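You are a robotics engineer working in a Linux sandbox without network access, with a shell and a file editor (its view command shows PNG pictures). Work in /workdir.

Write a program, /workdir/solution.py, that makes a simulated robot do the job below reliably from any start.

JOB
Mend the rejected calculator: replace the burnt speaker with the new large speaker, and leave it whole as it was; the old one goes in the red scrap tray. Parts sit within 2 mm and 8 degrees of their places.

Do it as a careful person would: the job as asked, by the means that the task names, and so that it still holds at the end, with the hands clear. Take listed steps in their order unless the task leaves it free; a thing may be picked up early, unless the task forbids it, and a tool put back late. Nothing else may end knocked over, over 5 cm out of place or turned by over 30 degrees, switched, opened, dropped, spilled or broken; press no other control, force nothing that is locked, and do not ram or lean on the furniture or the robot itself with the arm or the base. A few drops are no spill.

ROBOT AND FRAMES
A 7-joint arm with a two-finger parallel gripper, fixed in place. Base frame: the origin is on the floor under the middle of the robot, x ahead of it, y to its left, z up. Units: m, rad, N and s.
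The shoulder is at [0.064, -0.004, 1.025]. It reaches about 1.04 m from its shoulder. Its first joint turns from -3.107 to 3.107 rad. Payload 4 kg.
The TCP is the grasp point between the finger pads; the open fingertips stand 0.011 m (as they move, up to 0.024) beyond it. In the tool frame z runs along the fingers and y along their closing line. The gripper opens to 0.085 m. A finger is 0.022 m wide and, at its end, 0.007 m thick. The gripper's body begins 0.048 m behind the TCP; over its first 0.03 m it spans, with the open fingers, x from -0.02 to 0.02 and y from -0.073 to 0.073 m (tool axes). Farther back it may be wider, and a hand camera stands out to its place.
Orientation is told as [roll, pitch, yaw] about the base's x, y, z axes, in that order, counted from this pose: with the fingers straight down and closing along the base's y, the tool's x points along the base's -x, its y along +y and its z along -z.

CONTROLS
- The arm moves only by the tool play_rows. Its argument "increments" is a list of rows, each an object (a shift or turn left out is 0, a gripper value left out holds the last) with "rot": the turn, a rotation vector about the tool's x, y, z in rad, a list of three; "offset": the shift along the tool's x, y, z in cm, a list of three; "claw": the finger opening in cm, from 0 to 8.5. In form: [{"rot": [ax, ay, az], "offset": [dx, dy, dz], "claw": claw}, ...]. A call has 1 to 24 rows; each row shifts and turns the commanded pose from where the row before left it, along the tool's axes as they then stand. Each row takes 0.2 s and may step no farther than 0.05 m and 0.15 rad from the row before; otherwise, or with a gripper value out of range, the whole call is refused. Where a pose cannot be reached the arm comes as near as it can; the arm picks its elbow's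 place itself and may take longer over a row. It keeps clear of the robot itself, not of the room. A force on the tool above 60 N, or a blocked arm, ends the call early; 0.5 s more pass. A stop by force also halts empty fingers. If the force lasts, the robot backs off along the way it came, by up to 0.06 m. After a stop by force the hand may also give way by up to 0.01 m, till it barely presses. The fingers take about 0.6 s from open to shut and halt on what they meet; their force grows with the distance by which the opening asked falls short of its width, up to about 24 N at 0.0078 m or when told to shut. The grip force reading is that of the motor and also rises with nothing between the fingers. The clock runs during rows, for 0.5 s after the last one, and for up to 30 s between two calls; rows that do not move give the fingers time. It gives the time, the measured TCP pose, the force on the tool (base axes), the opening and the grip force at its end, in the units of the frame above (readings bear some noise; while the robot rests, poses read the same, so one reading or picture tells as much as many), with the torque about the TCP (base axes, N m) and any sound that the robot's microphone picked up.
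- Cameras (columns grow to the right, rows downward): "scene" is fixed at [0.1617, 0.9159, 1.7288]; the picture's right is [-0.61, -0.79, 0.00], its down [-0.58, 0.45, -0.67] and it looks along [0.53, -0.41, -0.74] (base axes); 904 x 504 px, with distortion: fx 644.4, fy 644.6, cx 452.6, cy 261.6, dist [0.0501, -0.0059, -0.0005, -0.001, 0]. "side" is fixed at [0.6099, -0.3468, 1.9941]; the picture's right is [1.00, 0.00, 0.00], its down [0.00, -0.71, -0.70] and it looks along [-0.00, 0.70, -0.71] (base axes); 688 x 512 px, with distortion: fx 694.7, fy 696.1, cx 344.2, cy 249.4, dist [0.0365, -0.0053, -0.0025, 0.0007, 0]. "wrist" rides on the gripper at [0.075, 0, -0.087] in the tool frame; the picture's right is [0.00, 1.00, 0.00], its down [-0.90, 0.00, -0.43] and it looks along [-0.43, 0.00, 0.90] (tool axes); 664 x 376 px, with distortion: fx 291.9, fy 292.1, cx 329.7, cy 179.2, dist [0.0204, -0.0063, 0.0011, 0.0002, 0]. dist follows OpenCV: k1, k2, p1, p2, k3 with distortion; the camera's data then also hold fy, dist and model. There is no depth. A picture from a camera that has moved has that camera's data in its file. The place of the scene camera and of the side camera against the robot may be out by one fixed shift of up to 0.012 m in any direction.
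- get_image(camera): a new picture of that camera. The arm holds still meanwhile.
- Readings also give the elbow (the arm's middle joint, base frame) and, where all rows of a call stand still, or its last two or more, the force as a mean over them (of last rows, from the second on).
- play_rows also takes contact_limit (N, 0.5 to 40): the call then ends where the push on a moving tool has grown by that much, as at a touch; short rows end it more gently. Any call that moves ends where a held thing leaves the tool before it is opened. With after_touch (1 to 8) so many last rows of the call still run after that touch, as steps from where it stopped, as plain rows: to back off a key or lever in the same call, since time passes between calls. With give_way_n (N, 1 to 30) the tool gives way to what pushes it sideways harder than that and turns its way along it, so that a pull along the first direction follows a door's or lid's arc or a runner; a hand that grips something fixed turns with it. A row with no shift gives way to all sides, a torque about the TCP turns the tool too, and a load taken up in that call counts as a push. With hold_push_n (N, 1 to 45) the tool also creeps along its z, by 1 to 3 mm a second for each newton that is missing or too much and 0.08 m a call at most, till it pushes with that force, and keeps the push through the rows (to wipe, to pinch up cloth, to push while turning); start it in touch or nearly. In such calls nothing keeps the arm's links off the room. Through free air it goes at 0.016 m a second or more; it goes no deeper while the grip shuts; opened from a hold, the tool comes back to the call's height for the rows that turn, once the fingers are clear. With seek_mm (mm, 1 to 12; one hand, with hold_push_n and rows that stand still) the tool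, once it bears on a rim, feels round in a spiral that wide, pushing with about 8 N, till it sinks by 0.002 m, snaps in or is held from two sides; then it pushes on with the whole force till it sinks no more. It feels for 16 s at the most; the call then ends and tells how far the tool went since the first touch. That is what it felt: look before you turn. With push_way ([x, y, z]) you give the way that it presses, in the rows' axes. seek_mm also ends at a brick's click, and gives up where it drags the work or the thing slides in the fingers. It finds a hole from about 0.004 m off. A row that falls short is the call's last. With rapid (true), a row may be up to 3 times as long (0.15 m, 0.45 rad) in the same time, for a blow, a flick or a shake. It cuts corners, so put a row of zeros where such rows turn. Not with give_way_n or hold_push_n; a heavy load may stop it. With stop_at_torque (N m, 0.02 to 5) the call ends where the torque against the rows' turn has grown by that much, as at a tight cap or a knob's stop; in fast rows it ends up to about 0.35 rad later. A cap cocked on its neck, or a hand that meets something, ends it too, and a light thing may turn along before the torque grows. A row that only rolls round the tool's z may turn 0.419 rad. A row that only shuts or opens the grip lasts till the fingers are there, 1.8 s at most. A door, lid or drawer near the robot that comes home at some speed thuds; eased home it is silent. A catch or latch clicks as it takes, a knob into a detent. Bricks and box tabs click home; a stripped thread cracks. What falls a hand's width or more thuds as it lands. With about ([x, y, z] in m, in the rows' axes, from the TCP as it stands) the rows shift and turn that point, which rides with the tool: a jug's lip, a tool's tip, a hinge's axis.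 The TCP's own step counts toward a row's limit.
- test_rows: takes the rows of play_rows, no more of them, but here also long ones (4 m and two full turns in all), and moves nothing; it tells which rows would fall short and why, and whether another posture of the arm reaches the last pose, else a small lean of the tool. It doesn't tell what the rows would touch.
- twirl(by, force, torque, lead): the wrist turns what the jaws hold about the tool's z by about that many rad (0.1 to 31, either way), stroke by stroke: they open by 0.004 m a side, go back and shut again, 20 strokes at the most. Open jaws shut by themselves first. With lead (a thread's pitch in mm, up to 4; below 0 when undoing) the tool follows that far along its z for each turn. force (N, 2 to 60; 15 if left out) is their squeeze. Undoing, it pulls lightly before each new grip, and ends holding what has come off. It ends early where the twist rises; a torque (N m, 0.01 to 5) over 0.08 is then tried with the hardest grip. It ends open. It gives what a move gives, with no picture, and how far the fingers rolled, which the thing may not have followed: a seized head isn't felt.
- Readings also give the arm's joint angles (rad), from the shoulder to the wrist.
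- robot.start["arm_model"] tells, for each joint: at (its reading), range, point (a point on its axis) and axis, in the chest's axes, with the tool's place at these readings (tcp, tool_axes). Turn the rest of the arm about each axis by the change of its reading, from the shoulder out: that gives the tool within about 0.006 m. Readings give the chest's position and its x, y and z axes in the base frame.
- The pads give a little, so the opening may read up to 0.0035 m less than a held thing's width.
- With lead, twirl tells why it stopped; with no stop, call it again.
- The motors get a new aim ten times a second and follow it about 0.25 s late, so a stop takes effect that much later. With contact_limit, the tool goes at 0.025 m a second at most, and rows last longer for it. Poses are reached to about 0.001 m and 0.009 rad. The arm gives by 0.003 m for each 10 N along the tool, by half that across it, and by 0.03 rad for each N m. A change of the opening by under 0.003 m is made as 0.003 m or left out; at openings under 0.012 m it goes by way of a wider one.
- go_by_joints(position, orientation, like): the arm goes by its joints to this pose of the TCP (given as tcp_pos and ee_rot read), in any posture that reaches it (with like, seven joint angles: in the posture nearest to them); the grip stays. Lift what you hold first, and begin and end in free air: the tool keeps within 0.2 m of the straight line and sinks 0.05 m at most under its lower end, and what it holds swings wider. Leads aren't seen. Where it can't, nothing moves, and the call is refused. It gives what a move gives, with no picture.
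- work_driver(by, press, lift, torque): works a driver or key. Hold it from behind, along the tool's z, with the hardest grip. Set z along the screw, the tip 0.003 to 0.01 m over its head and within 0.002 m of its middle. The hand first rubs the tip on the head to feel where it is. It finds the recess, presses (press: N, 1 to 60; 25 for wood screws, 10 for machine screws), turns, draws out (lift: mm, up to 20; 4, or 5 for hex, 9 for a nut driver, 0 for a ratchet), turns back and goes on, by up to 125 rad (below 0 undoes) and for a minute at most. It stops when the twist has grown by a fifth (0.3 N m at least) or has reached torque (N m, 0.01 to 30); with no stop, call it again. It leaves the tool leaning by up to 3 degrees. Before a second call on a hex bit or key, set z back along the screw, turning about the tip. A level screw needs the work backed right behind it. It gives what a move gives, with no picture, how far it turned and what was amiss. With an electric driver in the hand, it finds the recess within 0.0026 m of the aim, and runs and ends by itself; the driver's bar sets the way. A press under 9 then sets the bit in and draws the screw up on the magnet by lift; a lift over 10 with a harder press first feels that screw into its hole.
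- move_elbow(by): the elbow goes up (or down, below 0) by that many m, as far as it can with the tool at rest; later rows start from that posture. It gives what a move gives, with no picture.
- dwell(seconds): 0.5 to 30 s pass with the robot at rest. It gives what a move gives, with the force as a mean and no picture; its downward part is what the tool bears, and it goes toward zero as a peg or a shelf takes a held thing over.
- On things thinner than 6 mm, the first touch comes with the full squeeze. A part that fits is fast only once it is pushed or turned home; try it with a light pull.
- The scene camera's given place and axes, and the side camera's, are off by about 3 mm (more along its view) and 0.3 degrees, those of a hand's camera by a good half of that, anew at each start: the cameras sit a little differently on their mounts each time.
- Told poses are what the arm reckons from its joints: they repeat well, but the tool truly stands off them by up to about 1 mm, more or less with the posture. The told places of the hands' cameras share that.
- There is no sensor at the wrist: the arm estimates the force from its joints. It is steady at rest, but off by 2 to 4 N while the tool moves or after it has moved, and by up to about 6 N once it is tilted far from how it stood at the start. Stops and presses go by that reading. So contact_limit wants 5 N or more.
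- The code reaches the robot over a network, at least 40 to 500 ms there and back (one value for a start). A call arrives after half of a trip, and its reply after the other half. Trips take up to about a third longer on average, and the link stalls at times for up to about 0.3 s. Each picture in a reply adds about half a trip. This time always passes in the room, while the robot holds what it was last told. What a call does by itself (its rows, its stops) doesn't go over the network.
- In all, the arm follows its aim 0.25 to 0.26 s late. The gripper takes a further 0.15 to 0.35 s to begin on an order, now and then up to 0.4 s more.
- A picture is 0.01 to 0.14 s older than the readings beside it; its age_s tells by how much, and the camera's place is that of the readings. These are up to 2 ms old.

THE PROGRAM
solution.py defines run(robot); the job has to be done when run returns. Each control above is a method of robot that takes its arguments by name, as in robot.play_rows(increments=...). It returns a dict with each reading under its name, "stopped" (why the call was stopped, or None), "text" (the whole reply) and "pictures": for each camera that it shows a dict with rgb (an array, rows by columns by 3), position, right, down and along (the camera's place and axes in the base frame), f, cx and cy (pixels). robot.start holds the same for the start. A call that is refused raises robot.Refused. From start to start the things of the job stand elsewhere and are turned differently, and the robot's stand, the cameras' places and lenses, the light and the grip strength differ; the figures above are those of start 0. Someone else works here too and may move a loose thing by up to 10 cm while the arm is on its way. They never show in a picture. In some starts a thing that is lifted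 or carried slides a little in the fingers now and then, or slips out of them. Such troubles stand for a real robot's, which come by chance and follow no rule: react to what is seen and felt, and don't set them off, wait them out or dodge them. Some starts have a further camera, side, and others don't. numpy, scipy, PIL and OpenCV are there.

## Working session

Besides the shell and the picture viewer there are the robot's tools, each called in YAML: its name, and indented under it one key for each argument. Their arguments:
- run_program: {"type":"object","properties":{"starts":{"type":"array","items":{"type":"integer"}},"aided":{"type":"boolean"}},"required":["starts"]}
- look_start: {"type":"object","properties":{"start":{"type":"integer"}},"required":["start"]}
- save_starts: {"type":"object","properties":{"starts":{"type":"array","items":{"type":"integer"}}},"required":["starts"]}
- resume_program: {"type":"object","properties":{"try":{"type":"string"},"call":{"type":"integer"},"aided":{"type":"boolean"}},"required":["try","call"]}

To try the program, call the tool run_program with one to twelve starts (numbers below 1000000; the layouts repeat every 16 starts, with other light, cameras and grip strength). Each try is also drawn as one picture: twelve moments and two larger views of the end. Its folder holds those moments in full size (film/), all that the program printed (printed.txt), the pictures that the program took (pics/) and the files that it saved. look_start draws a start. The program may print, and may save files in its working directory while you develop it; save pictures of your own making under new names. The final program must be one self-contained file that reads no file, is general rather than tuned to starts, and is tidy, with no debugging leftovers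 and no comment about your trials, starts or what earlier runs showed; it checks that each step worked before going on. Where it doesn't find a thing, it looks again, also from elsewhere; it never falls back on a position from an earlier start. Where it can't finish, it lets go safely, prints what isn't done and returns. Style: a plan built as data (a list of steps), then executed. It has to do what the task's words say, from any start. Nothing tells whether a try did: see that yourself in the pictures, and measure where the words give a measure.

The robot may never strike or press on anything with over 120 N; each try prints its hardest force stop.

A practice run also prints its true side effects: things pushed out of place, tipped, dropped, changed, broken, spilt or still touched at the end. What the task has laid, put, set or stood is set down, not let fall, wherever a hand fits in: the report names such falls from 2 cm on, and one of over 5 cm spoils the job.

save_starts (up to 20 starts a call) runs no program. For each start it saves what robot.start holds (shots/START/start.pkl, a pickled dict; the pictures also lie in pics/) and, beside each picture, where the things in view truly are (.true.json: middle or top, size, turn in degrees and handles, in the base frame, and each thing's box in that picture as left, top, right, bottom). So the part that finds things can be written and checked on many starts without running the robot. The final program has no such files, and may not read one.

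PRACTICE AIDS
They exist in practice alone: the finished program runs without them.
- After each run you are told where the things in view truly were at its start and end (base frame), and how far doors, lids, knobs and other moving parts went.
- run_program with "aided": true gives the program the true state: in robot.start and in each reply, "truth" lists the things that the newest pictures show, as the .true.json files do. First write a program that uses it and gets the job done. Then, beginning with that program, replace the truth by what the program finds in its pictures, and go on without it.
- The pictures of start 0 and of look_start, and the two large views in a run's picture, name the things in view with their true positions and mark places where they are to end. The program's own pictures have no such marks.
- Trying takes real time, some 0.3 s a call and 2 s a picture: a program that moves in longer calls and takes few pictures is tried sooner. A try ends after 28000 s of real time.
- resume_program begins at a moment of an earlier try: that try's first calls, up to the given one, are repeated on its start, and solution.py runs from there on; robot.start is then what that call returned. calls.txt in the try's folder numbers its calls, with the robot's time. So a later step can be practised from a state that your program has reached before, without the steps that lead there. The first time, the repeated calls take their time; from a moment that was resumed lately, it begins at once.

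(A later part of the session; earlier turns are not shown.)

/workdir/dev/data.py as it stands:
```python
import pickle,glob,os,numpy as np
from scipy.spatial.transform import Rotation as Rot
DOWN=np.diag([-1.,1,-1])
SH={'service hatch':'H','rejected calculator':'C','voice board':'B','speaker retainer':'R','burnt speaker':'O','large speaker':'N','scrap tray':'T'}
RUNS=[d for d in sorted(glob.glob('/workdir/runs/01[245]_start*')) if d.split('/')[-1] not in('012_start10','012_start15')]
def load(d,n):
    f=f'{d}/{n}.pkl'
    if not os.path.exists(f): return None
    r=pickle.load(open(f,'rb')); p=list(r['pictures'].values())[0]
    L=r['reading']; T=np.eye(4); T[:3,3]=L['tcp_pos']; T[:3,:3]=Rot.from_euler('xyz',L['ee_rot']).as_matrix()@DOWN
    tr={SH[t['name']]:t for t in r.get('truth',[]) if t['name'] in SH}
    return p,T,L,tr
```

```bash
cd /workdir; cat dev/p6_job.py dev/p7_plan.py; cat dev/build.sh; cat dev/harness.py; ls dev runs | head -150
```

```text
# ---------------------------------------------------------------- the job

CASE_TOPS = (0.80, 0.73, 0.87, 0.66, 0.94)              # heights at which to look for the case
BEARINGS = (0.0, 0.6, -0.6, 1.2, -1.2)                  # to look round from, if it is not in sight
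OUTLOOK = 0.175                                         # height over the case for wide views
OUTLOOKS = ((-0.25, -0.06), (0.02, -0.02), (0.2, -0.04))
NUDGES = np.array([(0, 0), (1, 0), (-1, 0), (0, 1), (0, -1), (2, 0), (-2, 0)]) * MM
UNLATCH_PUSHES = (0.008, 0.012, 0.016)
TRIAL_LIFT = 0.007                                      # less than the height of the fixture's walls
PRESS_LAG = 0.025
ATTEMPTS = 8


class Job:
    def __init__(self, robot):
        self.robot = robot
        self.arm = Arm(robot)
        self.case = None
        self.bench = None
        self.places = {}        # where each loose thing was last seen
        self.latched = {HATCH, BOARD, RETAINER}     # still to be freed
        self.speaker_offset = np.zeros(3)           # of the new speaker from the middle of its seat
        self.attempt = 0

    # ------------------------------------------------------------ getting to know the bench

    def find_calculator(self):
        pictures = self.robot.start["pictures"]
        names = sorted(pictures)
        views = [self.arm.view(name, pictures[name]) for name in names]
        home = self.arm.pose
        for turn in BEARINGS:
            if self.spot_case(views):
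                return
            bearing = self.arm.bearing(home) + turn
            position = self.arm.shoulder + (0.45 * np.cos(bearing), 0.45 * np.sin(bearing), 0.1)
            self.arm.jump(upright(position, bearing - np.pi / 2))
            views = [self.arm.look(name) for name in names]
        if not self.spot_case(views):
            raise Unfinished("the calculator is nowhere to be seen")

    def spot_case(self, views):
        """Search the views for the case, and confirm a find from right above it."""
        for z in CASE_TOPS:
            for view in views:
                sighting = find_shut_case(view, self.arm.shoulder, 0.8, z)
                if sighting.sure:
                    self.arm.jump(raised(sighting.pose, OUTLOOK))
                    sighting = find_shut_case(self.arm.look(), sighting.pose[:2, 3], 0.1, sighting.pose[2, 3])
                if sighting.sure:
                    self.case = sighting.pose
                    return True
        return False

    def calibrate_camera(self):
        """Views of the case from three sides tell how the hand camera really sits on its mount."""
        def placing(values, view):
            return inv(twisted(view.camera, values[6:])) @ twisted(self.case, values)

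        views = []
        for turn in (-np.pi, -np.pi / 2, 0):
            self.arm.move(spun(raised(self.case, 0.046), turn), pause=2)
            views.append(self.arm.look())
        spread = (0.01, 0.01, 0.01, 1e-4, 1e-4, 0.05) + (0.002,) * 3 + (0.003,) * 3
        values, match, _ = adjust(SHUT_CASE, views, placing, spread, (10, 8, 6, 4, 3, 2, 2))
        if match < 0.6:
            raise Retry("the views of the case do not agree")
        self.case = twisted(self.case, values)
        self.arm.mount = twisted(self.arm.mount, values[6:])

    def feel_height(self):
        """Pictures cannot tell how high the camera sits; a touch on the hatch does."""
        self.arm.move(raised(self.case, 0.03))
        self.arm.set_fingers(0.028)
        self.arm.move(raised(self.case, 0.012), step=0.01, pause=1)
        error = self.arm.sink(self.case[2, 3])
        touched = self.arm.lag > TOUCH
        self.arm.move(raised(self.case, 0.03))
        if not touched or abs(error) > 0.011:
            raise Retry("the hatch was not felt where it was seen")
        self.case = raised(self.case, error)
        self.arm.mount = motion(-error * UP) @ self.arm.mount

    def survey(self):
        self.arm.set_fingers(WIDE_OPEN)
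        views = [self.look_from(hand) for hand in self.outlooks()]
        for thing in (TRAY, NEW_SPEAKER):
            sighting = best_of([find(thing.model, view, view.tool[:2, 3], 0.3, [self.bench_top]) for view in views])
            self.places[thing] = (sighting if sighting.sure else self.search(thing, self.case)).pose
        self.bench = Bench(self.case, views, self.places)
        self.places.update({part: seat_of(part, self.case) for part in (HATCH, BOARD, RETAINER, BURNT_SPEAKER)})

    # ------------------------------------------------------------ the steps of the repair

    def take_out(self, part):
        self.grasp(part)
        if part in self.latched:
            self.unlatch(part)
        self.park(part)

    def scrap(self, part):
        def in_tray():
            floor = self.places[TRAY][:3, 3] + TRAY_FLOOR * UP
            return self.roomiest([upright(floor, yaw_of(self.case) + k * np.pi / 4) for k in range(8)], part)

        self.grasp(part)
        self.approach(TRAY, lambda: in_tray() @ inv(self.arm.held))
        self.set_down(part, in_tray())
        self.resight(TRAY)
        inside = (inv(self.places[TRAY]) @ self.places[part])[:3, 3]
        if np.any(np.abs(inside[:2]) > (TRAY.room - part.size[0] / 2) / 2) or inside[2] > TRAY.size[2] / 2:
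            raise Retry(f"the {part.name} is not in the tray")

    def put_in(self, part):
        if self.arm.click != "snap":
            if self.arm.part is not None and self.attempt % 3 == 2:
                self.park(part)
            self.grasp(part)
            self.line_up(part)
            self.lower_in(part)
        if self.arm.part is not None:
            self.let_go(part)
        self.check_seated(part)

    def withdraw(self):
        self.arm.move(at_height(self.arm.aim, self.case[2, 3] + 0.12))

    def give_up(self):
        """Set down what the hand holds, and get clear of the work."""
        if self.bench is None:
            return
        part = self.arm.part
        with suppress(Retry, Unfinished, self.robot.Refused):
            if part is not None and part not in self.latched:
                self.park(part)
        with suppress(Retry, Unfinished, self.robot.Refused):
            if self.arm.part is not None:
                self.arm.sink(self.bench_top)
                self.let_go(part)
            self.withdraw()

    # ------------------------------------------------------------ looking

    @property
    def bench_top(self):
        return self.case[2, 3] - CASE_HEIGHT

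    def supports(self, thing):
        """The heights at which the thing may rest level."""
        if thing is TRAY:
            return [self.bench_top]
        return [self.bench_top, self.bench_top + TRAY_FLOOR, self.case[2, 3] - thing.depth, self.case[2, 3]]

    def outlooks(self):
        return [self.case @ motion((x, y, OUTLOOK)) for x, y in OUTLOOKS]

    def look_from(self, hand):
        self.travel(hand)
        return self.arm.look()

    def search(self, thing, near):
        """Look for a thing from farther off and from other sides."""
        if self.arm.part is None:
            self.arm.set_fingers(WIDE_OPEN)
        above = upright((*near[:2, 3], self.case[2, 3] + 0.09), self.arm.bearing(near))
        for hand in [spun(above, turn) for turn in (-np.pi / 2, np.pi / 2)] + self.outlooks():
            sighting = find(thing.model, self.look_from(hand), hand[:2, 3], 0.25, self.supports(thing))
            if sighting.sure:
                return sighting
        raise Unfinished(f"the {thing.name} is nowhere to be seen")

    def resight(self, thing):
        """Bring the thing's place up to date; tells whether it is still where it was."""
        last, view = self.places[thing], self.arm.look()
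        sighting = settle(thing.model, view, last, self.supports(thing))
        if sighting.score < 0.8:
            sighting = best_of([sighting, find(thing.model, view, last[:2, 3], 0.13, self.supports(thing))], 0.03)
        unmoved = sighting.plausible and distance(last, sighting.pose) < 0.004
        if not (unmoved or sighting.sure):
            sighting = self.search(thing, last)
        self.places[thing] = spun_towards(sighting.pose, yaw_of(last), thing.model.period)
        return unmoved

    def sight_case(self, view):
        """The case has a little play in its fixture."""
        sighting = fit(CASE, view, self.case, IN_FIXTURE)
        if sighting.match < 0.4:
            raise Retry("the case is not to be made out")
        return sighting.pose

    def measure_grip(self, view):
        """See how the part sits in the fingers now; returns its pose."""
        hand = view.tool @ HAND
        sighting = fit_in_fingers(self.arm.part, view, hand @ self.arm.held)
        if sighting.plausible:
            self.arm.held = inv(hand) @ sighting.pose
        return hand @ self.arm.held

    def has_come_out(self, part):
        """With the hand a little raised: the part has come up, and the case has not."""
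        view = self.arm.look()
        case = best_of([fit(CASE, view, raised(self.case, lift), IN_FIXTURE) for lift in (0, TRIAL_LIFT)]).pose
        rise = self.measure_grip(view)[2, 3] - seat_of(part, case)[2, 3]
        return case[2, 3] < self.case[2, 3] + TRIAL_LIFT / 2 and (self.arm.click == "pop" or rise > TRIAL_LIFT / 2)

    def check_seated(self, part):
        view = self.arm.look()
        case = self.sight_case(view)
        seat = seat_of(part, case)
        if part.latches:
            sighting = fit(part.model, view, seat, LEVEL)
            seated = sighting.plausible and self.arm.click == "snap"
        else:
            sighting = settle(part.model, view, seat, [seat[2, 3]])
            seated = sighting.sure and norm(lean_of(sighting.pose)) < 3 * DEG
        self.places[part] = sighting.pose
        if not seated or distance(seat, sighting.pose) > 0.002:
            raise Retry(f"the {part.name} does not sit in its place")
        if part is NEW_SPEAKER:
            self.speaker_offset = (inv(seat) @ sighting.pose)[:3, 3] * (1, 1, 0)

    # ------------------------------------------------------------ handling

    def clear_height(self):
        """The height at which the fingers and what they hold pass over the case."""
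        if self.arm.part is None:
            return self.case[2, 3] + 0.025
        ends = np.outer((-0.5, 0.5), (self.arm.part.size[0], 0, 0))
        return self.case[2, 3] + 0.012 - carry(self.arm.held, ends)[:, 2].min()

    def rise(self, z=0.0):
        z = max(z, self.clear_height())
        if self.arm.aim[2, 3] < z - 0.002:
            self.arm.move(at_height(self.arm.aim, z), step=0.02, pause=1)

    def travel(self, hand):
        """Go to above the pose, clear of the case."""
        z = max(hand[2, 3], self.clear_height())
        self.rise(min(z, self.clear_height() + 0.02))
        self.arm.move(at_height(hand, z), step=0.04 if self.arm.part is None else 0.03, pause=1)

    def approach(self, thing, goal):
        """Bring the hand just over goal(), which follows the thing if that has been moved."""
        def hover():
            return goal() @ motion((0, 0, thing.size[2] + 0.006))

        for _ in range(5):
            self.travel(hover())
            if self.resight(thing):
                self.arm.move(hover(), step=0.02, pause=1)
                if self.resight(thing):
                    return
        raise Retry(f"the {thing.name} does not stay in one place")

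    def others(self, *things):
        return {thing: pose for thing, pose in self.places.items() if thing not in things}

    def roomiest(self, poses, part):
        """Of equally good poses of a part, the one that the hand gets at best."""
        def cost(pose):
            return (self.bench.crowding(pose, part.opening, self.others(part))
                    + 10 * (abs(self.arm.wrist_angle(pose)) > WRIST_LIMIT)
                    + 0.1 * abs(wrapped(yaw_of(pose) - yaw_of(self.case))))

        return min(poses, key=cost)

    def pose_to_grip(self, part):
        """The part's pose, turned to the yaw at which the hand takes it."""
        pose, period = self.places[part], part.model.period
        if part.is_round or abs(self.arm.wrist_angle(pose)) > WRIST_LIMIT:
            return self.roomiest([spun(pose, turn) for turn in np.arange(0, 2 * np.pi, period)], part)
        return pose

    def grasp(self, part):
        def goal():
            return self.pose_to_grip(part) @ motion((0, 0, part.grip_height))

        if self.arm.part is not None:
            return
        self.arm.set_fingers(part.opening)
        self.approach(part, goal)
        self.arm.set_fingers(part.opening)
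        self.arm.move(goal(), step=0.008, pause=1)
        if self.arm.lag > 0.004:
            raise Retry(f"the fingers met something over the {part.name}")
        self.arm.shut_on(part, self.pose_to_grip(part))

    def unlatch(self, part):
        """The case lies loose, so it is pushed against its fixture's wall while the part is pulled."""
        start = self.arm.aim
        for push in UNLATCH_PUSHES:
            for pull in np.arange(0, 0.03, 0.002):
                if self.arm.click == "pop" or self.arm.pose[2, 3] > start[2, 3] + 0.004:
                    break
                self.arm.move(start @ motion((0, push + pull / 4, pull)), step=0.004)
            self.arm.move(raised(start, max(TRIAL_LIFT, pull if self.arm.click == "pop" else 0)), pause=1)
            if self.has_come_out(part):
                self.latched.remove(part)
                return
            self.arm.click = None
            self.arm.move(start, step=0.004)
        self.let_go(part)
        raise Retry(f"the {part.name} does not come out")

    def park(self, part):
        spot = self.bench.free_spot(part, self.others(part), self.arm.shoulder, UPRIGHT_REACH)
        self.travel(spot @ inv(self.arm.held))
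        self.set_down(part, spot)

    def set_down(self, part, spot):
        self.measure_grip(self.arm.look())
        hand = spot @ inv(self.arm.held)
        self.arm.move(raised(hand, 0.008), step=0.015)
        if self.arm.sink(hand[2, 3]) > 0.012:
            self.bench.block(spot, part.room)
            raise Retry(f"something is in the way of the {part.name}")
        self.let_go(part)
        self.places[part] = spot
        self.resight(part)

    def let_go(self, part):
        self.arm.relax()
        self.places[part] = self.arm.pose @ self.arm.held
        self.arm.set_fingers(part.opening)
        self.rise(self.places[part][2, 3] + part.size[2] + 0.015)

    def line_up(self, part):
        """Hold the part just over its seat, by comparing it with the case in one picture.

        The retainer has to pass over both its pins and the speaker's magnet."""
        over_seat = motion((part is RETAINER) * self.speaker_offset / 2 + (part.entry + 0.003) * UP)
        self.travel(seat_of(part, self.case) @ inv(self.arm.held))
        for _ in range(4):
            view = self.arm.look()
            pose = self.measure_grip(view)
            wanted = seat_of(part, self.sight_case(view)) @ over_seat
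            hand = wanted @ inv(pose) @ self.arm.aim
            if flat_distance(wanted, pose) > 0.002:
                self.arm.move(at_height(hand, max(hand[2, 3], self.arm.aim[2, 3])), step=0.01)
            self.arm.move(hand, step=0.01, pause=1)
            if flat_distance(wanted, pose) < 0.0007 and distance(wanted, pose) < 0.003:
                return

    def lower_in(self, part):
        """Where the part lands on a pin or rim, lift it and try a little to the side."""
        above = self.arm.aim
        z = (seat_of(part, self.case) @ inv(self.arm.held))[2, 3]
        for nudge in NUDGES:
            if nudge.any():
                self.arm.move(at_height(self.arm.aim, above[2, 3]))
                self.arm.move(above @ motion((*nudge, 0)))
            if self.arm.sink(z, lag=0.004) < 0.0038 or self.arm.click == "snap":
                return self.press_home(part, z)
        raise Retry(f"the {part.name} did not sink into its seat")

    def press_home(self, part, z):
        while part.latches and self.arm.click != "snap":
            if self.arm.lag > PRESS_LAG or self.arm.aim[2, 3] < z - PRESS_LAG - 0.008:
                self.arm.relax()
                raise Retry(f"the {part.name} did not latch")
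            self.arm.move(raised(self.arm.aim, -0.003), step=0.003)


def seat_of(part, case):
    return case @ motion((0, 0, -part.depth))


# ---------------------------------------------------------------- the plan

@dataclass
class Step:
    text: str
    action: Callable
    parts: tuple = ()


PLAN = [
    Step("find the calculator", Job.find_calculator),
    Step("calibrate the hand camera", Job.calibrate_camera),
    Step("feel the height of the case", Job.feel_height),
    Step("find the tray, the new speaker and free places", Job.survey),
    Step("take the hatch off", Job.take_out, (HATCH,)),
    Step("take the voice board out", Job.take_out, (BOARD,)),
    Step("take the retainer out", Job.take_out, (RETAINER,)),
    Step("lay the burnt speaker in the scrap tray", Job.scrap, (BURNT_SPEAKER,)),
    Step("put the new speaker in", Job.put_in, (NEW_SPEAKER,)),
    Step("put the retainer back", Job.put_in, (RETAINER,)),
    Step("put the voice board back", Job.put_in, (BOARD,)),
    Step("put the hatch back", Job.put_in, (HATCH,)),
    Step("take the hand away", Job.withdraw),
]


def perform(job, step):
    """Carry out a step, beginning it again as long as there are attempts left."""
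    job.arm.click = None
    for job.attempt in range(ATTEMPTS):
        try:
            step.action(job, *step.parts)
            return
        except (Retry, job.robot.Refused) as setback:
            print(f"{step.text}: {setback}")
            if isinstance(setback, Dropped):
                job.places[setback.part] = setback.pose
    raise Unfinished("every attempt failed")


def run(robot):
    job = Job(robot)
    for index, step in enumerate(PLAN):
        try:
            perform(job, step)
        except Unfinished as reason:
            job.give_up()
            print(f"Stopped, because {reason}. Not done: " + "; ".join(left.text for left in PLAN[index:]) + ".")
            return
    print("The calculator has its new speaker and is whole again; the burnt one is in the scrap tray.")
#!/bin/bash
cd /workdir/dev; cat p[0-9]_*.py > ../solution.py
for f in "$@"; do cat $f >> ../solution.py; done
python3 -c "import ast;ast.parse(open('/workdir/solution.py').read())" && wc -l ../solution.py


# ================================================================ development harness
import os, time, traceback, pickle
np.set_printoptions(precision=1, suppress=True, linewidth=200)
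_SH={'service hatch':HATCH,'rejected calculator':'C','voice board':BOARD,'speaker retainer':RETAINER,'burnt speaker':BURNT_SPEAKER,'large speaker':NEW_SPEAKER,'scrap tray':TRAY}
class _Log:
    job=None; n=0; pics=0; truth={}; f=None; t=0; step=''
def _say(*a): print(f'{_Log.n:3d} {_Log.t:6.1f}',*a,file=_Log.f); _Log.f.flush()
def _rel(P):
    j=_Log.job; C=j.case if j.case is not None else np.eye(4); E=inv(C)@P
    return f"({E[0,3]*1e3:.1f},{E[1,3]*1e3:.1f},{E[2,3]*1e3:.1f} y{yaw_of(E)/DEG:.1f} l{lean_of(E)[0]/DEG:.1f},{lean_of(E)[1]/DEG:.1f})"
def _true(th):
    t=_Log.truth.get(th)
    if t is None: return ''
    z=t['foot_top_z'][1] if th=='C' else t['centre'][2]-th.size[2]/2
    return f" TRUE{_rel(upright([*t['centre'][:2],z],np.radians(t['yaw'])))[:-10]} t{t.get('tilt')})"
class _Robot:
    def __init__(s,r): s.r=r; s.start=r.start; s.Refused=r.Refused
    def __getattr__(s,name):
        def call(**kw):
            if name=='play_rows' and 'SABOTAGE' in globals():
                out=SABOTAGE(s.r,kw)
                if out is not None: return out
            out=getattr(s.r,name)(**kw); _Log.n+=1; _Log.t=out.get('t',_Log.t)
            if 'truth' in out and name=='get_image': _Log.truth={_SH[t['name']]:t for t in out['truth'] if t['name'] in _SH and 'centre' in t}
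            return out
        return call
def _wrap(cls,name,after):
    old=getattr(cls,name)
    def new(self,*a,**k):
        r=old(self,*a,**k); after(self,r,*a,**k); return r
    setattr(cls,name,new)
_note=Arm.note
def _n(self,reading,aim):
    try: _note(self,reading,aim)
    finally:
        F=np.array(reading['contact_force'])
        _say('   arm',_rel(self.pose),f"lag {self.lag*1e3:.1f} F{F} op {reading['opening']*1e3:.1f} q7 {reading['joint angles'][6]:.2f}",reading.get('heard',''),reading['stopped'] or '')
Arm.note=_n
_look=Arm.look
def _l(self,name='wrist'):
    pic=self.robot.get_image(camera=name)['pictures'][name]; v=self.view(name,pic); j=_Log.job
    _say('   look',name,_Log.pics)
    if SAVE: pickle.dump(dict(pic=pic,camera=v.camera,tool=v.tool,opening=v.opening,case=j.case,held=self.held,part=self.part and self.part.name,places={k.name:p for k,p in j.places.items()},truth={getattr(k,'name',k):t for k,t in _Log.truth.items()},step=_Log.step),open(f'v{_Log.pics}.pkl','wb'))
    _Log.pics+=1; return v
Arm.look=_l
def _wrapf(name,after):
    old=globals()[name]
    def new(*a,**k):
        r=old(*a,**k); after(r,*a,**k); return r
    globals()[name]=new
_depth=[0]
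_find=find
def find(*a,**k):
    _depth[0]+=1
    try: r=_find(*a,**k)
    finally: _depth[0]-=1
    _say(' find',_rel(r.pose),f'm {r.match:.2f} s {r.seen:.2f}'); return r
_wrapf('settle',lambda r,*a,**k: _depth[0] or _say(' settle',_rel(r.pose),f'm {r.match:.2f} s {r.seen:.2f}'))
_wrapf('find_shut_case',lambda r,*a,**k: _say(' case?',_rel(r.pose),f'm {r.match:.2f} s {r.seen:.2f}'))
_wrapf('fit_in_fingers',lambda r,p,v,g: _say(' infingers',p.name,_rel(r.pose),f'm {r.match:.2f} held',(inv(v.tool@HAND)@r.pose)[:3,3]*1e3,turn_of(inv(v.tool@HAND)@r.pose)/DEG,_true(p)))
_wrap(Job,'resight',lambda s,r,th: _say(' resight',th.name,r,_rel(s.places[th]),_true(th)))
_wrap(Job,'sight_case',lambda s,r,v: _Log.truth and _say(' case',_true('C')))
_wrap(Job,'has_come_out',lambda s,r,p: _say(' out',r))
_wrapf('fit',lambda r,m,*a,**k: m is CASE and _say(' casefit',_rel(r.pose),f'm {r.match:.2f} s {r.seen:.2f}'))
_wrap(Arm,'sink',lambda s,r,*a,**k: _say(' sink',round(r*1e3,1)))
_wrap(Job,'feel_height',lambda s,r: _say(' mount',(inv(s.arm.told_mount)@s.arm.mount)[:3,3]*1e3,turn_of(inv(s.arm.told_mount)@s.arm.mount)/DEG,'case z',round(s.case[2,3],4)))
_perform=perform
def perform(job,step):
    _Log.job=job; _Log.step=step.text; _say('STEP',step.text)
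    def action(job,*a):
        try: step.action(job,*a)
        except Exception as e: _say('EXC',type(e).__name__,e); raise
    _perform(job,Step(step.text,action,step.parts))
_run=run
SAVE=True
def run(robot):
    _Log.f=open('log.txt','w'); t0=time.process_time()
    _run(_Robot(robot)); print(f'calls {_Log.n} pics {_Log.pics} t {_Log.t:.0f} cpu {time.process_time()-t0:.0f}')
dev:
aided.py
build.sh
cal.pkl
data.py
e1.py
e2.py
e3.py
e4.py
e5.py
e6.py
e7.py
e8.py
e9.py
geo.py
harness.py
inhand.py
lib.py
mont.py
p1_geometry.py
p2_models.py
p3_vision.py
p4_bench.py
p5_arm.py
p6_job.py
p7_plan.py
summ.py
t1.py
t10.py
t11.py
t12.py
t13.py
t14.py
t15.py
t16.py
t17.py
t18.py
t19.py
t2.py
t20.py
t21.py
t22.py
t23.py
t24.py
t25.py
t3.py
t4.py
t5.py
t6.py
t7.py
t8.py
t9.py
x_small.py
x_unlatch.py
xlib.py

runs:
002_start0
003_start0
004_start0
005_start0
006_start0
007_start0
008_start0
009_start0
010_start0
011_start0
012_start1
012_start10
012_start11
012_start12
012_start15
012_start7
014_start10
014_start15
014_start2
014_start3
014_start4
014_start8
015_start13
015_start14
015_start16
015_start17
015_start27
015_start5
015_start6
015_start9
016_start1
017_start100
017_start101
017_start102
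017_start103
017_start104
017_start105
018_start101
018_start103
019_start100
019_start101
019_start106
019_start107
019_start108
019_start109
020_start110
020_start111
020_start112
020_start113
020_start114
020_start115
020_start116
020_start117
020_start118
020_start119
020_start120
020_start121
021_start113
021_start118
```

```bash
cd /workdir; cat dev/summ.py dev/inhand.py dev/lib.py; python3 dev/summ.py '020*'; python3 dev/summ.py '019*'; python3 dev/inhand.py '019*'; ls runs/020_start117
```

```text
import sys,re,glob
for d in sorted(sum([glob.glob('/workdir/runs/'+a) for a in sys.argv[1:]],[])):
    L=open(d+'/log.txt').read().splitlines(); out=[]; cf=[]; st=''
    for l in L:
        w=l.split()
        if len(w)<3: continue
        if w[2]=='STEP':
            st=' '.join(w[3:]); k={'take the h':'H','take the v':'B','take the r':'R','lay the bu':'S','put the ne':'n','put the re':'r','put the vo':'b','put the ha':'h'}.get(st[:10])
            if st=='take the hand away': k=None
            if k: out.append('|'+k)
        elif w[2]=='sink': out.append(w[3])
        elif w[2]=='out' and w[3]!='True': out.append('NOTOUT')
        elif w[2]=='EXC': out.append('EXC:'+w[3])
        elif w[2]=='resight' and 'False' in w: out.append('moved')
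        elif w[2]=='find' and 'find the' not in st: out.append('f'+w[-3])
        elif w[2]=='casefit': cf.append(float(w[-3]))
    print(d.split('/')[-1],' '.join(out))
import sys,re,glob,numpy as np
R={}
for d in sorted(sum([glob.glob('/workdir/runs/'+a) for a in sys.argv[1:]],[])):
    L=[l for l in open(d+'/log.txt').read().splitlines()]
    for i,l in enumerate(L[:-2]):
        if ' infingers' in l and 'TRUE' in l and 'casefit' in L[i+1] and 'TRUE' in L[i+2]:
            v=lambda s,k=0: np.array([float(x) for x in re.findall(r'\((-?[\d.]+),(-?[\d.]+),(-?[\d.]+)',s)[k]])
            name=l.split()[3]; est=v(l)-v(L[i+1]); tr=v(l,1)-v(L[i+2])
            R.setdefault((name,tr[2]>8),[]).append(est-tr)
np.set_printoptions(precision=1,suppress=True)
for k,e in sorted(R.items()): e=np.array(e); print(k,len(e),'mean',e.mean(0),'sd',e.std(0),'max',np.abs(e).max(0))
import glob,sys
sys.path.insert(0,'/workdir/dev')
for f in sorted(glob.glob('/workdir/dev/p[0-9]_*.py')): exec(compile(open(f).read(),f,'exec'))
from data import *
np.set_printoptions(precision=2,suppress=True,linewidth=200)
_s=pickle.load(open('/workdir/shots/1/start.pkl','rb'))
_T=motion(_s['tcp_pos']); _T[:3,:3]=Rot.from_euler('xyz',_s['ee_rot']).as_matrix()@DOWN
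MOUNT=np.linalg.inv(_T)@camera_pose(_s['pictures']['wrist'])
def view(d,n,err=np.eye(4)):
    r=load(d,n)
    if r is None: return None,None
    p,T,L,tr=r; c=camera_pose(p); v=View(p,c@err,c@np.linalg.inv(MOUNT),L['opening']); v.raw=p['rgb']; return v,tr
def tpose(t,top=False): return upright([*t['centre'][:2],t['foot_top_z'][1 if top else 0]],np.radians(t['yaw']))
def topdown(v,T,z,ur,vr,res):
    U,V=np.meshgrid(np.arange(ur[0],ur[1]+res/2,res),np.arange(vr[1],vr[0]-res/2,-res))
    c,ok=v.sample(carry(T,np.stack([U,V,U*0+z],-1)*MM)); return c,ok
def draw(v,items,sc=2,mask=False):
    im=cv2.resize(v.raw[:,:,::-1],None,fx=sc,fy=sc,interpolation=cv2.INTER_CUBIC); im=(255*(im/255.)**0.75).astype(np.uint8)
    if mask:
        U,V=np.meshgrid(np.arange(im.shape[1]),np.arange(im.shape[0])); px=(np.stack([U,V],-1)+0.5)/sc-0.5
        loc=np.concatenate([(px-v.centre)/v.focal,np.ones(U.shape+(1,))],-1)*0.3
        m=v.shows(loc,px).astype(np.uint8); im[cv2.morphologyEx(m,cv2.MORPH_GRADIENT,np.ones((2,2)))>0]=(255,0,255)
    for model,T in items:
        pl=np.linalg.inv(v.camera)@T; px=v.pixels(carry(pl,model.points)); sh,e,n,st=v.edges(model,pl,2)
        for a,s,b,w in zip(px,sh,e,st):
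            if s: cv2.circle(im,tuple(np.round(((a+0.5)*sc-0.5)*16).astype(int)),20,(0,255,255) if w>0.5 and np.linalg.norm(a-b)<1 else (0,0,255),-1,cv2.LINE_AA,4)
    return im
def sheet(ims,cols,name='z'):
    ims=list(ims); h=max(i.shape[0] for i in ims); w=max(i.shape[1] for i in ims)
    ims=[np.pad(i,((0,h-i.shape[0]),(0,w-i.shape[1]),(0,0))) for i in ims]
    while len(ims)%cols: ims.append(ims[0]*0)
    cv2.imwrite(f'/workdir/pics/{name}.png',np.vstack([np.hstack(ims[i:i+cols]) for i in range(0,len(ims),cols)]))

TH={'H':HATCH,'B':BOARD,'R':RETAINER,'O':BURNT_SPEAKER,'N':NEW_SPEAKER,'T':TRAY}
def moved(pose,shift): return motion(shift)@pose
def vload(run,n):
    D=pickle.load(open(f'/workdir/runs/{run}/v{n}.pkl','rb')); v=View(D['pic'],D['camera'],D['tool'],D['opening']); v.raw=D['pic']['rgb']; return v,D
def vall(pat):
    import os,re
    for d in sorted(glob.glob('/workdir/runs/'+pat)):
        for n in range(len(glob.glob(d+'/v*.pkl'))): yield os.path.basename(d),n
def crop(v,im,T,r,sc):
    c=(v.pixels(carry(inv(v.camera),T[:3,3]))*sc).astype(int); im=np.pad(im,((r,r),(r,r),(0,0))); return im[c[1]:c[1]+2*r,c[0]:c[0]+2*r]
020_start110 1.1 |H -0.4 |B 1.1 f0.80 |R -0.5 |S 1.0 |n 0.0 |r 1.2 |b 1.0 |h 1.0
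020_start111 EXC:Refused 0.3 |H -0.0 |B 0.7 |R 0.3 |S 0.7 |n 2.5 EXC:Retry -0.1 |r 9.9 9.6 1.2 |b 2.0 |h 1.2
020_start112 -1.3 |H 0.1 |B 3.5 |R -0.2 |S 1.1 |n 3.0 EXC:Retry 0.9 |r 1.2 |b 2.0 |h 0.9
020_start113 2.9 |H -0.0 |B 0.9 |R -0.6 |S 0.5 |n 2.8 EXC:Retry 1.8 EXC:Retry 0.7 |r 1.5 |b 0.8 |h 2.3 EXC:Retry 1.1
020_start114 1.2 |H 0.2 |B -0.1 f0.79 |R -0.7 |S -0.4 |n -0.2 |r 1.6 |b f0.79 1.2 |h 1.0
020_start115 0.4 |H -0.2 |B 0.9 |R 1.4 |S 1.0 |n f0.84 moved 2.2 EXC:Retry 2.6 EXC:Retry 2.9 EXC:Retry 3.2 |r 1.6 |b 2.5 |h 1.1
020_start116 3.4 |H 0.1 |B 0.8 |R -0.6 |S 0.1 |n 2.8 EXC:Retry 3.0 EXC:Retry 1.8 |r 2.5 |b 1.1 |h 0.8
020_start117 1.9 |H 3.9 |B 0.7 f0.78 |R EXC:Dropped moved -0.3 |S 1.6 |n 2.5 EXC:Retry 2.4 |r EXC:Dropped f0.99 moved EXC:Retry EXC:Retry EXC:Retry EXC:Retry EXC:Retry EXC:Retry EXC:Retry
020_start118 -1.1 |H 0.3 |B 0.7 |R 0.0 |S 0.9 |n 2.6 EXC:Retry 2.9 EXC:Retry 2.9 EXC:Retry 3.2 |r 1.3 |b f0.80 1.8 |h 1.9 EXC:Retry 1.4
020_start119 -0.4 |H -0.1 |B 1.4 f0.78 |R 0.7 |S f0.80 moved 4.0 |n 2.6 EXC:Retry 2.6 EXC:Retry 2.6 EXC:Retry 0.0 |r f0.97 moved 1.5 |b f0.79 1.7 |h 1.3
020_start120 4.1 |H 0.0 |B 1.3 |R -0.6 |S 0.3 |n -0.4 |r 1.4 |b 1.0 |h 2.2 EXC:Retry 1.2
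020_start121 0.8 |H -0.1 |B 0.6 f0.80 |R -0.3 |S 1.0 |n -0.2 |r 1.1 |b f0.80 2.0 |h 1.1
019_start100 0.6 |H -0.2 |B 0.0 |R -0.4 |S f0.60 moved 0.6 |n -0.4 |r 1.5 |b f0.80 1.8 |h 1.1
019_start101 1.9 |H -0.3 |B 0.9 |R 1.5 |S f0.66 1.1 |n 2.8 |r f0.99 moved 1.2 |b 2.1 |h 1.2
019_start106 -2.8 |H -0.1 |B 0.6 |R -0.4 |S f0.66 0.5 |n -0.2 |r 1.3 |b 2.1 |h 1.0
019_start107 0.9 |H -0.1 |B EXC:Dropped f0.88 moved 1.1 |R -0.8 |S f0.71 2.7 |n 0.0 |r 1.6 |b 1.9 |h 1.3
019_start108 -1.5 |H 0.0 |B 0.5 |R 0.7 |S f0.72 1.4 |n 2.4 |r 1.4 |b 1.8 |h 1.1
019_start109 -4.4 EXC:Retry -4.5 |H -0.2 |B 0.8 |R -0.5 |S f0.68 0.9 |n 5.1 5.3 2.8 |r 1.5 |b 1.9 |h 1.0
('hatch', np.False_) 7 mean [-0.1  0.1 -0.1] sd [0.4 0.3 0.3] max [0.7 0.7 0.6]
('hatch', np.True_) 6 mean [-0.2  0.2 -0.1] sd [0.5 0.5 0.3] max [1.  0.8 0.5]
('new', np.False_) 6 mean [-0.6 -0.1  0.8] sd [0.8 0.3 1.3] max [1.8 0.4 2.3]
('new', np.True_) 6 mean [-0.1  0.1  0.9] sd [1.  0.5 1.2] max [1.2 1.1 2.4]
('retainer', np.False_) 7 mean [ 0.4  0.2 -0.4] sd [0.3 0.3 0.2] max [1.  0.7 0.7]
('retainer', np.True_) 6 mean [ 0.2  0.1 -0.4] sd [0.3 0.3 0.2] max [0.7 0.5 0.7]
('voice', np.False_) 8 mean [-0.3  0.1  1. ] sd [0.3 0.3 0.1] max [0.6 0.7 1.2]
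('voice', np.True_) 6 mean [0.1 0.1 0.8] sd [0.2 0.6 0.3] max [0.4 0.9 1.3]
calls.txt
film
film.png
log.txt
pics
printed.txt
solution.py
v0.pkl
v1.pkl
v10.pkl
v11.pkl
v12.pkl
v13.pkl
v14.pkl
v15.pkl
v16.pkl
v17.pkl
v18.pkl
v19.pkl
v2.pkl
v20.pkl
v21.pkl
v22.pkl
v23.pkl
v24.pkl
v25.pkl
v26.pkl
v27.pkl
v28.pkl
v29.pkl
v3.pkl
v30.pkl
v31.pkl
v32.pkl
v33.pkl
v34.pkl
v35.pkl
v36.pkl
v37.pkl
v38.pkl
v39.pkl
v4.pkl
v40.pkl
v41.pkl
v42.pkl
v43.pkl
v44.pkl
v45.pkl
v46.pkl
v47.pkl
v48.pkl
v49.pkl
v5.pkl
v50.pkl
v51.pkl
v52.pkl
v53.pkl
v54.pkl
v55.pkl
v56.pkl
v57.pkl
v58.pkl
v59.pkl
v6.pkl
v7.pkl
v8.pkl
v9.pkl
```

View /workdir/start0/pics/000_scene.png

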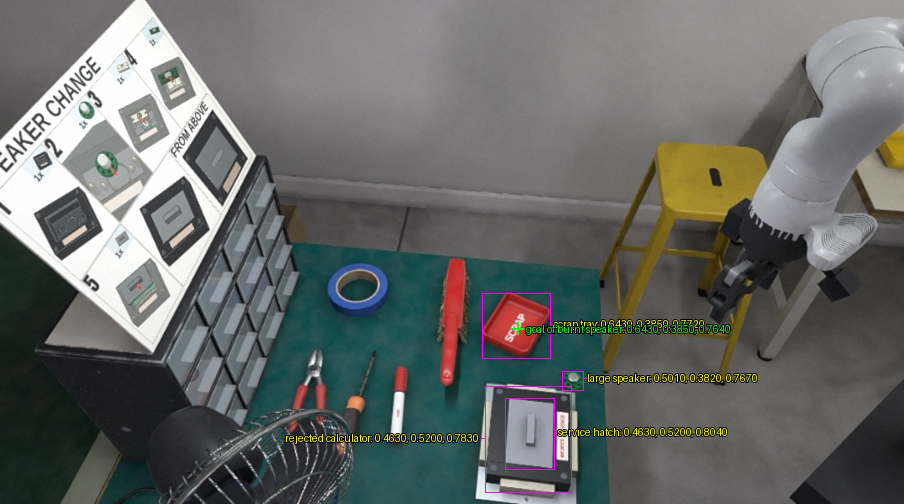

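```bash
cd /workdir; for r in 019_start101 019_start109 019_start100; do echo == $r; sed -n '/STEP put the new/,/STEP put the retainer/p' runs/$r/log.txt | grep -v "  look" | cut -c1-190; done
```

```text
== 019_start101
115  141.4 STEP put the new speaker in
116  143.7    arm (139.0,-80.5,24.8 y0.8 l0.0,-0.2) lag -0.2 F[ 1.7 -1.4 -1.4] op 28.4 q7 1.56  
117  143.7  settle (139.3,-80.0,-40.0 y46.3 l-0.0,-0.0) m 0.96 s 0.97
117  143.7  resight new speaker True (139.3,-80.0,-40.0 y46.3 l-0.0,-0.0)  TRUE(138.7,-80.4,-39.6 y45.9 l t0)
118  145.4    arm (139.1,-80.4,-15.7 y1.4 l0.0,-0.2) lag -0.5 F[ 1.4 -0.7  1.3] op 28.4 q7 1.55  
119  145.4  settle (139.3,-79.8,-40.0 y46.5 l-0.0,-0.0) m 0.97 s 0.83
119  145.4  resight new speaker True (139.3,-79.8,-40.0 y46.5 l-0.0,-0.0)  TRUE(138.7,-80.4,-39.6 y45.9 l t0)
120  147.3    arm (139.5,-79.6,-34.9 y1.4 l0.0,-0.2) lag 0.3 F[1.3 0.1 3.7] op 28.4 q7 1.54  
121  148.6    arm (139.4,-79.5,-33.8 y1.4 l0.1,-0.2) lag 1.3 F[ 1.5 -0.4  3.4] op 18.1 q7 1.54  
122  150.0    arm (139.2,-80.0,18.5 y1.4 l0.0,-0.2) lag 0.2 F[ 1.9 -0.4  1.9] op 18.1 q7 1.57  
123  152.1    arm (-0.3,-0.2,18.0 y0.3 l0.2,-0.3) lag -0.3 F[2.2 0.8 0.6] op 18.1 q7 1.30  
124  152.1  infingers new speaker (-2.2,-0.5,14.6 y0.0 l0.1,0.5) m 0.75 held [-2.  -0.2 -3.6] [ 0.   0.8 -0.2]  TRUE(-1.1,-0.9,12.4 y44.9 l t0)
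124  152.1  casefit (-0.5,0.3,0.2 y0.0 l0.0,0.0) m 0.87 s 0.68
124  152.1  case  TRUE(-0.4,-0.2,0.4 y-0.1 l t0)
125  154.1    arm (1.8,0.5,-18.4 y0.3 l-0.2,-0.6) lag -0.2 F[ 1.5  0.5 -0.1] op 18.1 q7 1.31  
126  154.1  infingers new speaker (0.2,0.1,-21.8 y-0.1 l-0.3,0.2) m 0.78 held [-1.8 -0.3 -3.6] [ 0.   0.8 -0.3]  TRUE(1.0,-0.2,-23.6 y44.9 l t1)
126  154.1  casefit (-0.3,0.3,0.4 y-0.0 l0.0,0.0) m 0.83 s 0.55
126  154.1  case  TRUE(-0.4,-0.2,0.4 y-0.1 l t0)
127  155.6    arm (0.3,0.6,-17.6 y0.2 l0.2,-1.0) lag 0.6 F[-0.7  1.3  0.6] op 18.1 q7 1.30  
128  156.6    arm (1.0,1.4,-23.5 y0.2 l0.2,-0.9) lag 0.4 F[1.7 0.7 2.4] op 18.1 q7 1.30  
129  157.7    arm (1.1,1.4,-23.6 y0.2 l0.2,-0.8) lag 6.3 F[ 0.3 -1.5 10.7] op 18.1 q7 1.30  
129  157.7  sink 2.8
130  158.5    arm (0.9,0.7,-23.7 y0.2 l0.2,-0.9) lag 0.4 F[ 1.1 -0.1  3.5] op 18.1 q7 1.30  
131  159.8    arm (1.3,0.6,-24.6 y0.2 l0.1,-0.9) lag -0.5 F[-0.2 -0.9  0.8] op 29.5 q7 1.30  
132  161.2    arm (1.4,0.6,25.3 y0.2 l0.2,-0.9) lag 0.3 F[0.1 0.1 1.2] op 29.5 q7 1.31  
133  161.2  casefit (-0.6,0.2,0.2 y-0.0 l0.0,0.0) m 0.90 s 0.68
133  161.2  case  TRUE(-0.4,-0.2,0.4 y-0.1 l t0)
133  161.2  settle (0.6,-0.2,-29.8 y0.2 l-0.0,-0.0) m 0.95 s 0.97
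133  161.2 STEP put the retainer back
== 019_start109
125  144.1 STEP put the new speaker in
126  145.9    arm (135.0,10.2,25.6 y-0.2 l-0.0,-0.1) lag 0.6 F[ 0.2  3.2 -2.2] op 29.5 q7 1.55  
127  145.9  settle (135.8,10.7,-40.0 y44.4 l0.0,-0.0) m 0.95 s 0.97
127  145.9  resight new speaker True (135.8,10.7,-40.0 y44.4 l0.0,-0.0)  TRUE(133.7,10.5,-38.8 y-45.1  t0)
128  147.6    arm (135.8,10.7,-16.3 y-0.7 l-0.1,0.0) lag -1.1 F[ 2.   2.6 -1.6] op 29.5 q7 1.55  
129  147.6  settle (135.5,10.7,-40.0 y44.5 l0.0,-0.0) m 0.93 s 0.84
129  147.6  resight new speaker True (135.5,10.7,-40.0 y44.5 l0.0,-0.0)  TRUE(133.7,10.5,-38.8 y-45.1  t0)
130  149.3    arm (135.8,11.1,-35.2 y-0.7 l-0.1,0.0) lag -0.0 F[ 1.3  2.1 -2. ] op 29.5 q7 1.54  
131  150.6    arm (135.7,10.7,-34.3 y-0.7 l-0.1,0.0) lag 0.9 F[ 1.1  1.7 -0.6] op 18.0 q7 1.54  
132  152.0    arm (135.6,10.6,17.4 y-0.7 l-0.1,0.0) lag -0.3 F[ 2.   0.6 -3.9] op 18.0 q7 1.55  
133  153.8    arm (0.4,0.3,17.2 y0.2 l-0.1,0.1) lag -0.5 F[ 2.3  1.9 -1.4] op 18.0 q7 1.32  
134  153.8  infingers new speaker (-1.8,0.1,13.9 y-0.0 l-0.2,0.8) m 0.72 held [-2.3 -0.2 -3.1] [ 0.   0.8 -0.3]  TRUE(-1.4,0.1,13.2 y-45.1  t0)
134  153.8  casefit (-0.6,0.4,-0.1 y-0.0 l0.0,0.0) m 0.88 s 0.69
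134  153.8  case  TRUE(-1.4,0.1,1.2 y-0.1  t0)
135  155.7    arm (1.1,0.0,-18.2 y0.1 l0.3,-0.9) lag 0.3 F[ 2.2  3.8 -1.4] op 18.0 q7 1.31  
136  155.7  infingers new speaker (-0.7,-0.0,-21.5 y-0.2 l0.3,-0.1) m 0.75 held [-2.2 -0.2 -3.1] [ 0.   0.8 -0.4]  TRUE(0.1,0.1,-22.8 y-45.1  t1)
136  155.7  casefit (-0.4,0.4,0.2 y-0.0 l0.0,-0.0) m 0.81 s 0.53
136  155.7  case  TRUE(-1.4,0.1,1.2 y-0.1  t0)
137  156.9    arm (1.6,0.9,-18.1 y0.1 l-0.1,-0.6) lag 0.5 F[ 2.9  4.2 -3.1] op 18.0 q7 1.32  
138  157.9    arm (1.5,1.0,-21.4 y0.1 l0.0,-0.7) lag 3.0 F[2.6 0.8 2.5] op 18.0 q7 1.31  
139  158.9    arm (1.4,1.0,-21.8 y0.1 l0.4,-0.8) lag 8.6 F[ 0.3 -0.9 11.4] op 18.0 q7 1.31  
139  158.9  sink 5.1
140  159.7    arm (2.3,0.2,-18.3 y0.1 l-0.1,-0.6) lag 0.1 F[ 1.8  2.3 -4.5] op 18.0 q7 1.32  
141  160.5    arm (2.7,1.6,-18.7 y0.1 l-0.1,-0.6) lag -0.4 F[ 2.   1.7 -4.4] op 18.0 q7 1.32  
142  161.5    arm (2.5,1.2,-21.4 y0.2 l0.2,-0.5) lag 2.9 F[0.3 1.  1.8] op 18.0 q7 1.32  
143  162.5    arm (2.5,1.4,-21.6 y0.1 l0.5,-0.5) lag 8.7 F[-1.8 -2.2 11.4] op 18.0 q7 1.31  
143  162.5  sink 5.3
144  163.3    arm (3.8,1.2,-18.4 y0.1 l-0.1,-0.6) lag -0.0 F[ 0.2  1.5 -2.4] op 18.0 q7 1.32  
145  164.1    arm (1.3,0.5,-18.6 y0.1 l-0.1,-0.6) lag -0.2 F[ 0.5  1.4 -1.5] op 18.0 q7 1.31  
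146  165.1    arm (0.7,1.0,-23.7 y0.2 l-0.1,-0.5) lag 0.7 F[0.4 0.6 1.3] op 18.0 q7 1.31  
147  166.2    arm (0.9,1.1,-24.1 y0.2 l0.0,-0.3) lag 6.3 F[-1.1 -0.3  9.3] op 18.0 q7 1.31  
147  166.2  sink 2.8
148  167.0    arm (1.2,0.9,-23.9 y0.1 l0.0,-0.4) lag 0.7 F[0.6 1.2 1.3] op 18.0 q7 1.31  
149  168.2    arm (1.3,0.8,-24.9 y0.1 l-0.1,-0.5) lag -0.3 F[ 0.7  0.5 -0.1] op 29.5 q7 1.31  
150  169.6    arm (1.2,0.8,24.7 y0.1 l-0.1,-0.5) lag -0.3 F[ 1.8  2.2 -3.9] op 29.5 q7 1.32  
151  169.6  casefit (-0.4,0.5,-0.0 y-0.0 l0.0,0.0) m 0.89 s 0.69
151  169.6  case  TRUE(-1.4,0.1,1.2 y-0.1  t0)
151  169.6  settle (0.3,1.1,-30.0 y-0.1 l0.0,-0.0) m 0.94 s 0.97
151  169.6 STEP put the retainer back
== 019_start100
116  153.5 STEP put the new speaker in
117  156.9    arm (187.5,-82.3,25.0 y-63.0 l0.3,0.1) lag 0.0 F[ 0.1 -0.2 -0.1] op 28.5 q7 0.81  
118  156.9  settle (187.7,-81.5,-40.0 y71.9 l0.0,0.0) m 0.91 s 0.97
118  156.9  resight new speaker True (187.7,-81.5,-40.0 y71.9 l0.0,0.0)  TRUE(187.1,-79.9,-38.5 y71.9 t0)
119  158.9    arm (187.2,-82.2,-15.0 y-63.4 l0.2,0.1) lag 0.2 F[-0.4 -0.1  0.2] op 28.5 q7 0.81  
120  158.9  settle (188.4,-81.7,-40.0 y72.1 l0.0,0.0) m 0.83 s 0.85
120  158.9  resight new speaker True (188.4,-81.7,-40.0 y72.1 l0.0,0.0)  TRUE(187.1,-79.9,-38.5 y71.9 t0)
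121  161.6    arm (188.3,-81.9,-34.8 y-18.1 l0.1,-0.1) lag 0.4 F[-2.3  1.2  0.4] op 28.9 q7 1.48  
122  163.2    arm (188.7,-81.7,-34.1 y-18.2 l0.0,0.0) lag 0.9 F[-2.1  1.4  1.5] op 17.9 q7 1.48  
123  164.8    arm (187.6,-81.3,17.3 y-18.2 l0.0,0.0) lag -0.6 F[-0.1  0.4 -0.4] op 17.9 q7 1.47  
124  167.2    arm (0.1,0.1,17.3 y-0.1 l-0.1,0.1) lag -0.6 F[-0.2  1.  -0.9] op 17.9 q7 1.44  
125  167.2  infingers new speaker (0.1,-0.1,11.5 y-0.2 l-0.2,0.1) m 0.62 held [-0.9 -0.2 -5.9] [ 0.  -0.   0.1]  TRUE(-1.5,0.5,13.5 y89.9 t0)
125  167.2  casefit (-0.3,0.4,-0.0 y0.0 l-0.0,0.0) m 0.87 s 0.70
125  167.2  case  TRUE(-0.8,1.2,1.5 y-0.1 t0)
126  169.3    arm (0.4,0.6,-16.8 y-0.2 l0.2,-0.2) lag -0.9 F[-1.7 -3.1 -0.6] op 17.9 q7 1.44  
127  169.3  infingers new speaker (0.3,0.2,-22.4 y-0.3 l0.1,-0.3) m 0.72 held [-0.9 -0.3 -5.9] [ 0. -0. -0.]  TRUE(-0.8,1.2,-20.5 y89.9 t0)
127  169.3  casefit (0.2,0.5,0.1 y0.0 l-0.0,0.0) m 0.78 s 0.56
127  169.3  case  TRUE(-0.8,1.2,1.5 y-0.1 t0)
128  170.8    arm (0.5,1.0,-15.6 y0.3 l-0.2,0.1) lag 0.2 F[-1.1 -3.2 -0.4] op 17.9 q7 1.45  
129  172.0    arm (0.6,1.4,-22.2 y0.3 l-0.2,0.1) lag -0.5 F[-0.7 -2.   0.8] op 17.9 q7 1.45  
130  173.2    arm (0.5,1.6,-24.4 y0.3 l-0.1,0.1) lag 3.3 F[ 0.5 -2.   5.2] op 17.9 q7 1.45  
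131  174.3    arm (0.4,1.7,-24.5 y0.3 l-0.1,0.1) lag 9.2 F[-1.4 -4.8 13.2] op 17.9 q7 1.45  
131  174.3  sink -0.4
132  175.3    arm (0.1,1.1,-24.3 y0.3 l-0.1,0.1) lag 0.7 F[ 0.8 -1.2  2.9] op 17.9 q7 1.45  
133  176.7    arm (-0.1,0.8,-24.9 y0.3 l-0.1,0.1) lag 0.1 F[ 0.  -1.   2.4] op 28.5 q7 1.45  
134  178.2    arm (0.5,0.8,24.7 y0.3 l-0.1,0.1) lag -0.3 F[-0.6 -0.5 -0.3] op 28.5 q7 1.44  
135  178.2  casefit (-0.2,0.5,0.1 y0.0 l-0.0,0.0) m 0.91 s 0.68
135  178.2  case  TRUE(-0.8,1.2,1.5 y-0.1 t0)
135  178.2  settle (-0.2,0.1,-29.9 y-0.1 l0.0,0.0) m 0.92 s 0.97
135  178.2 STEP put the retainer back
```

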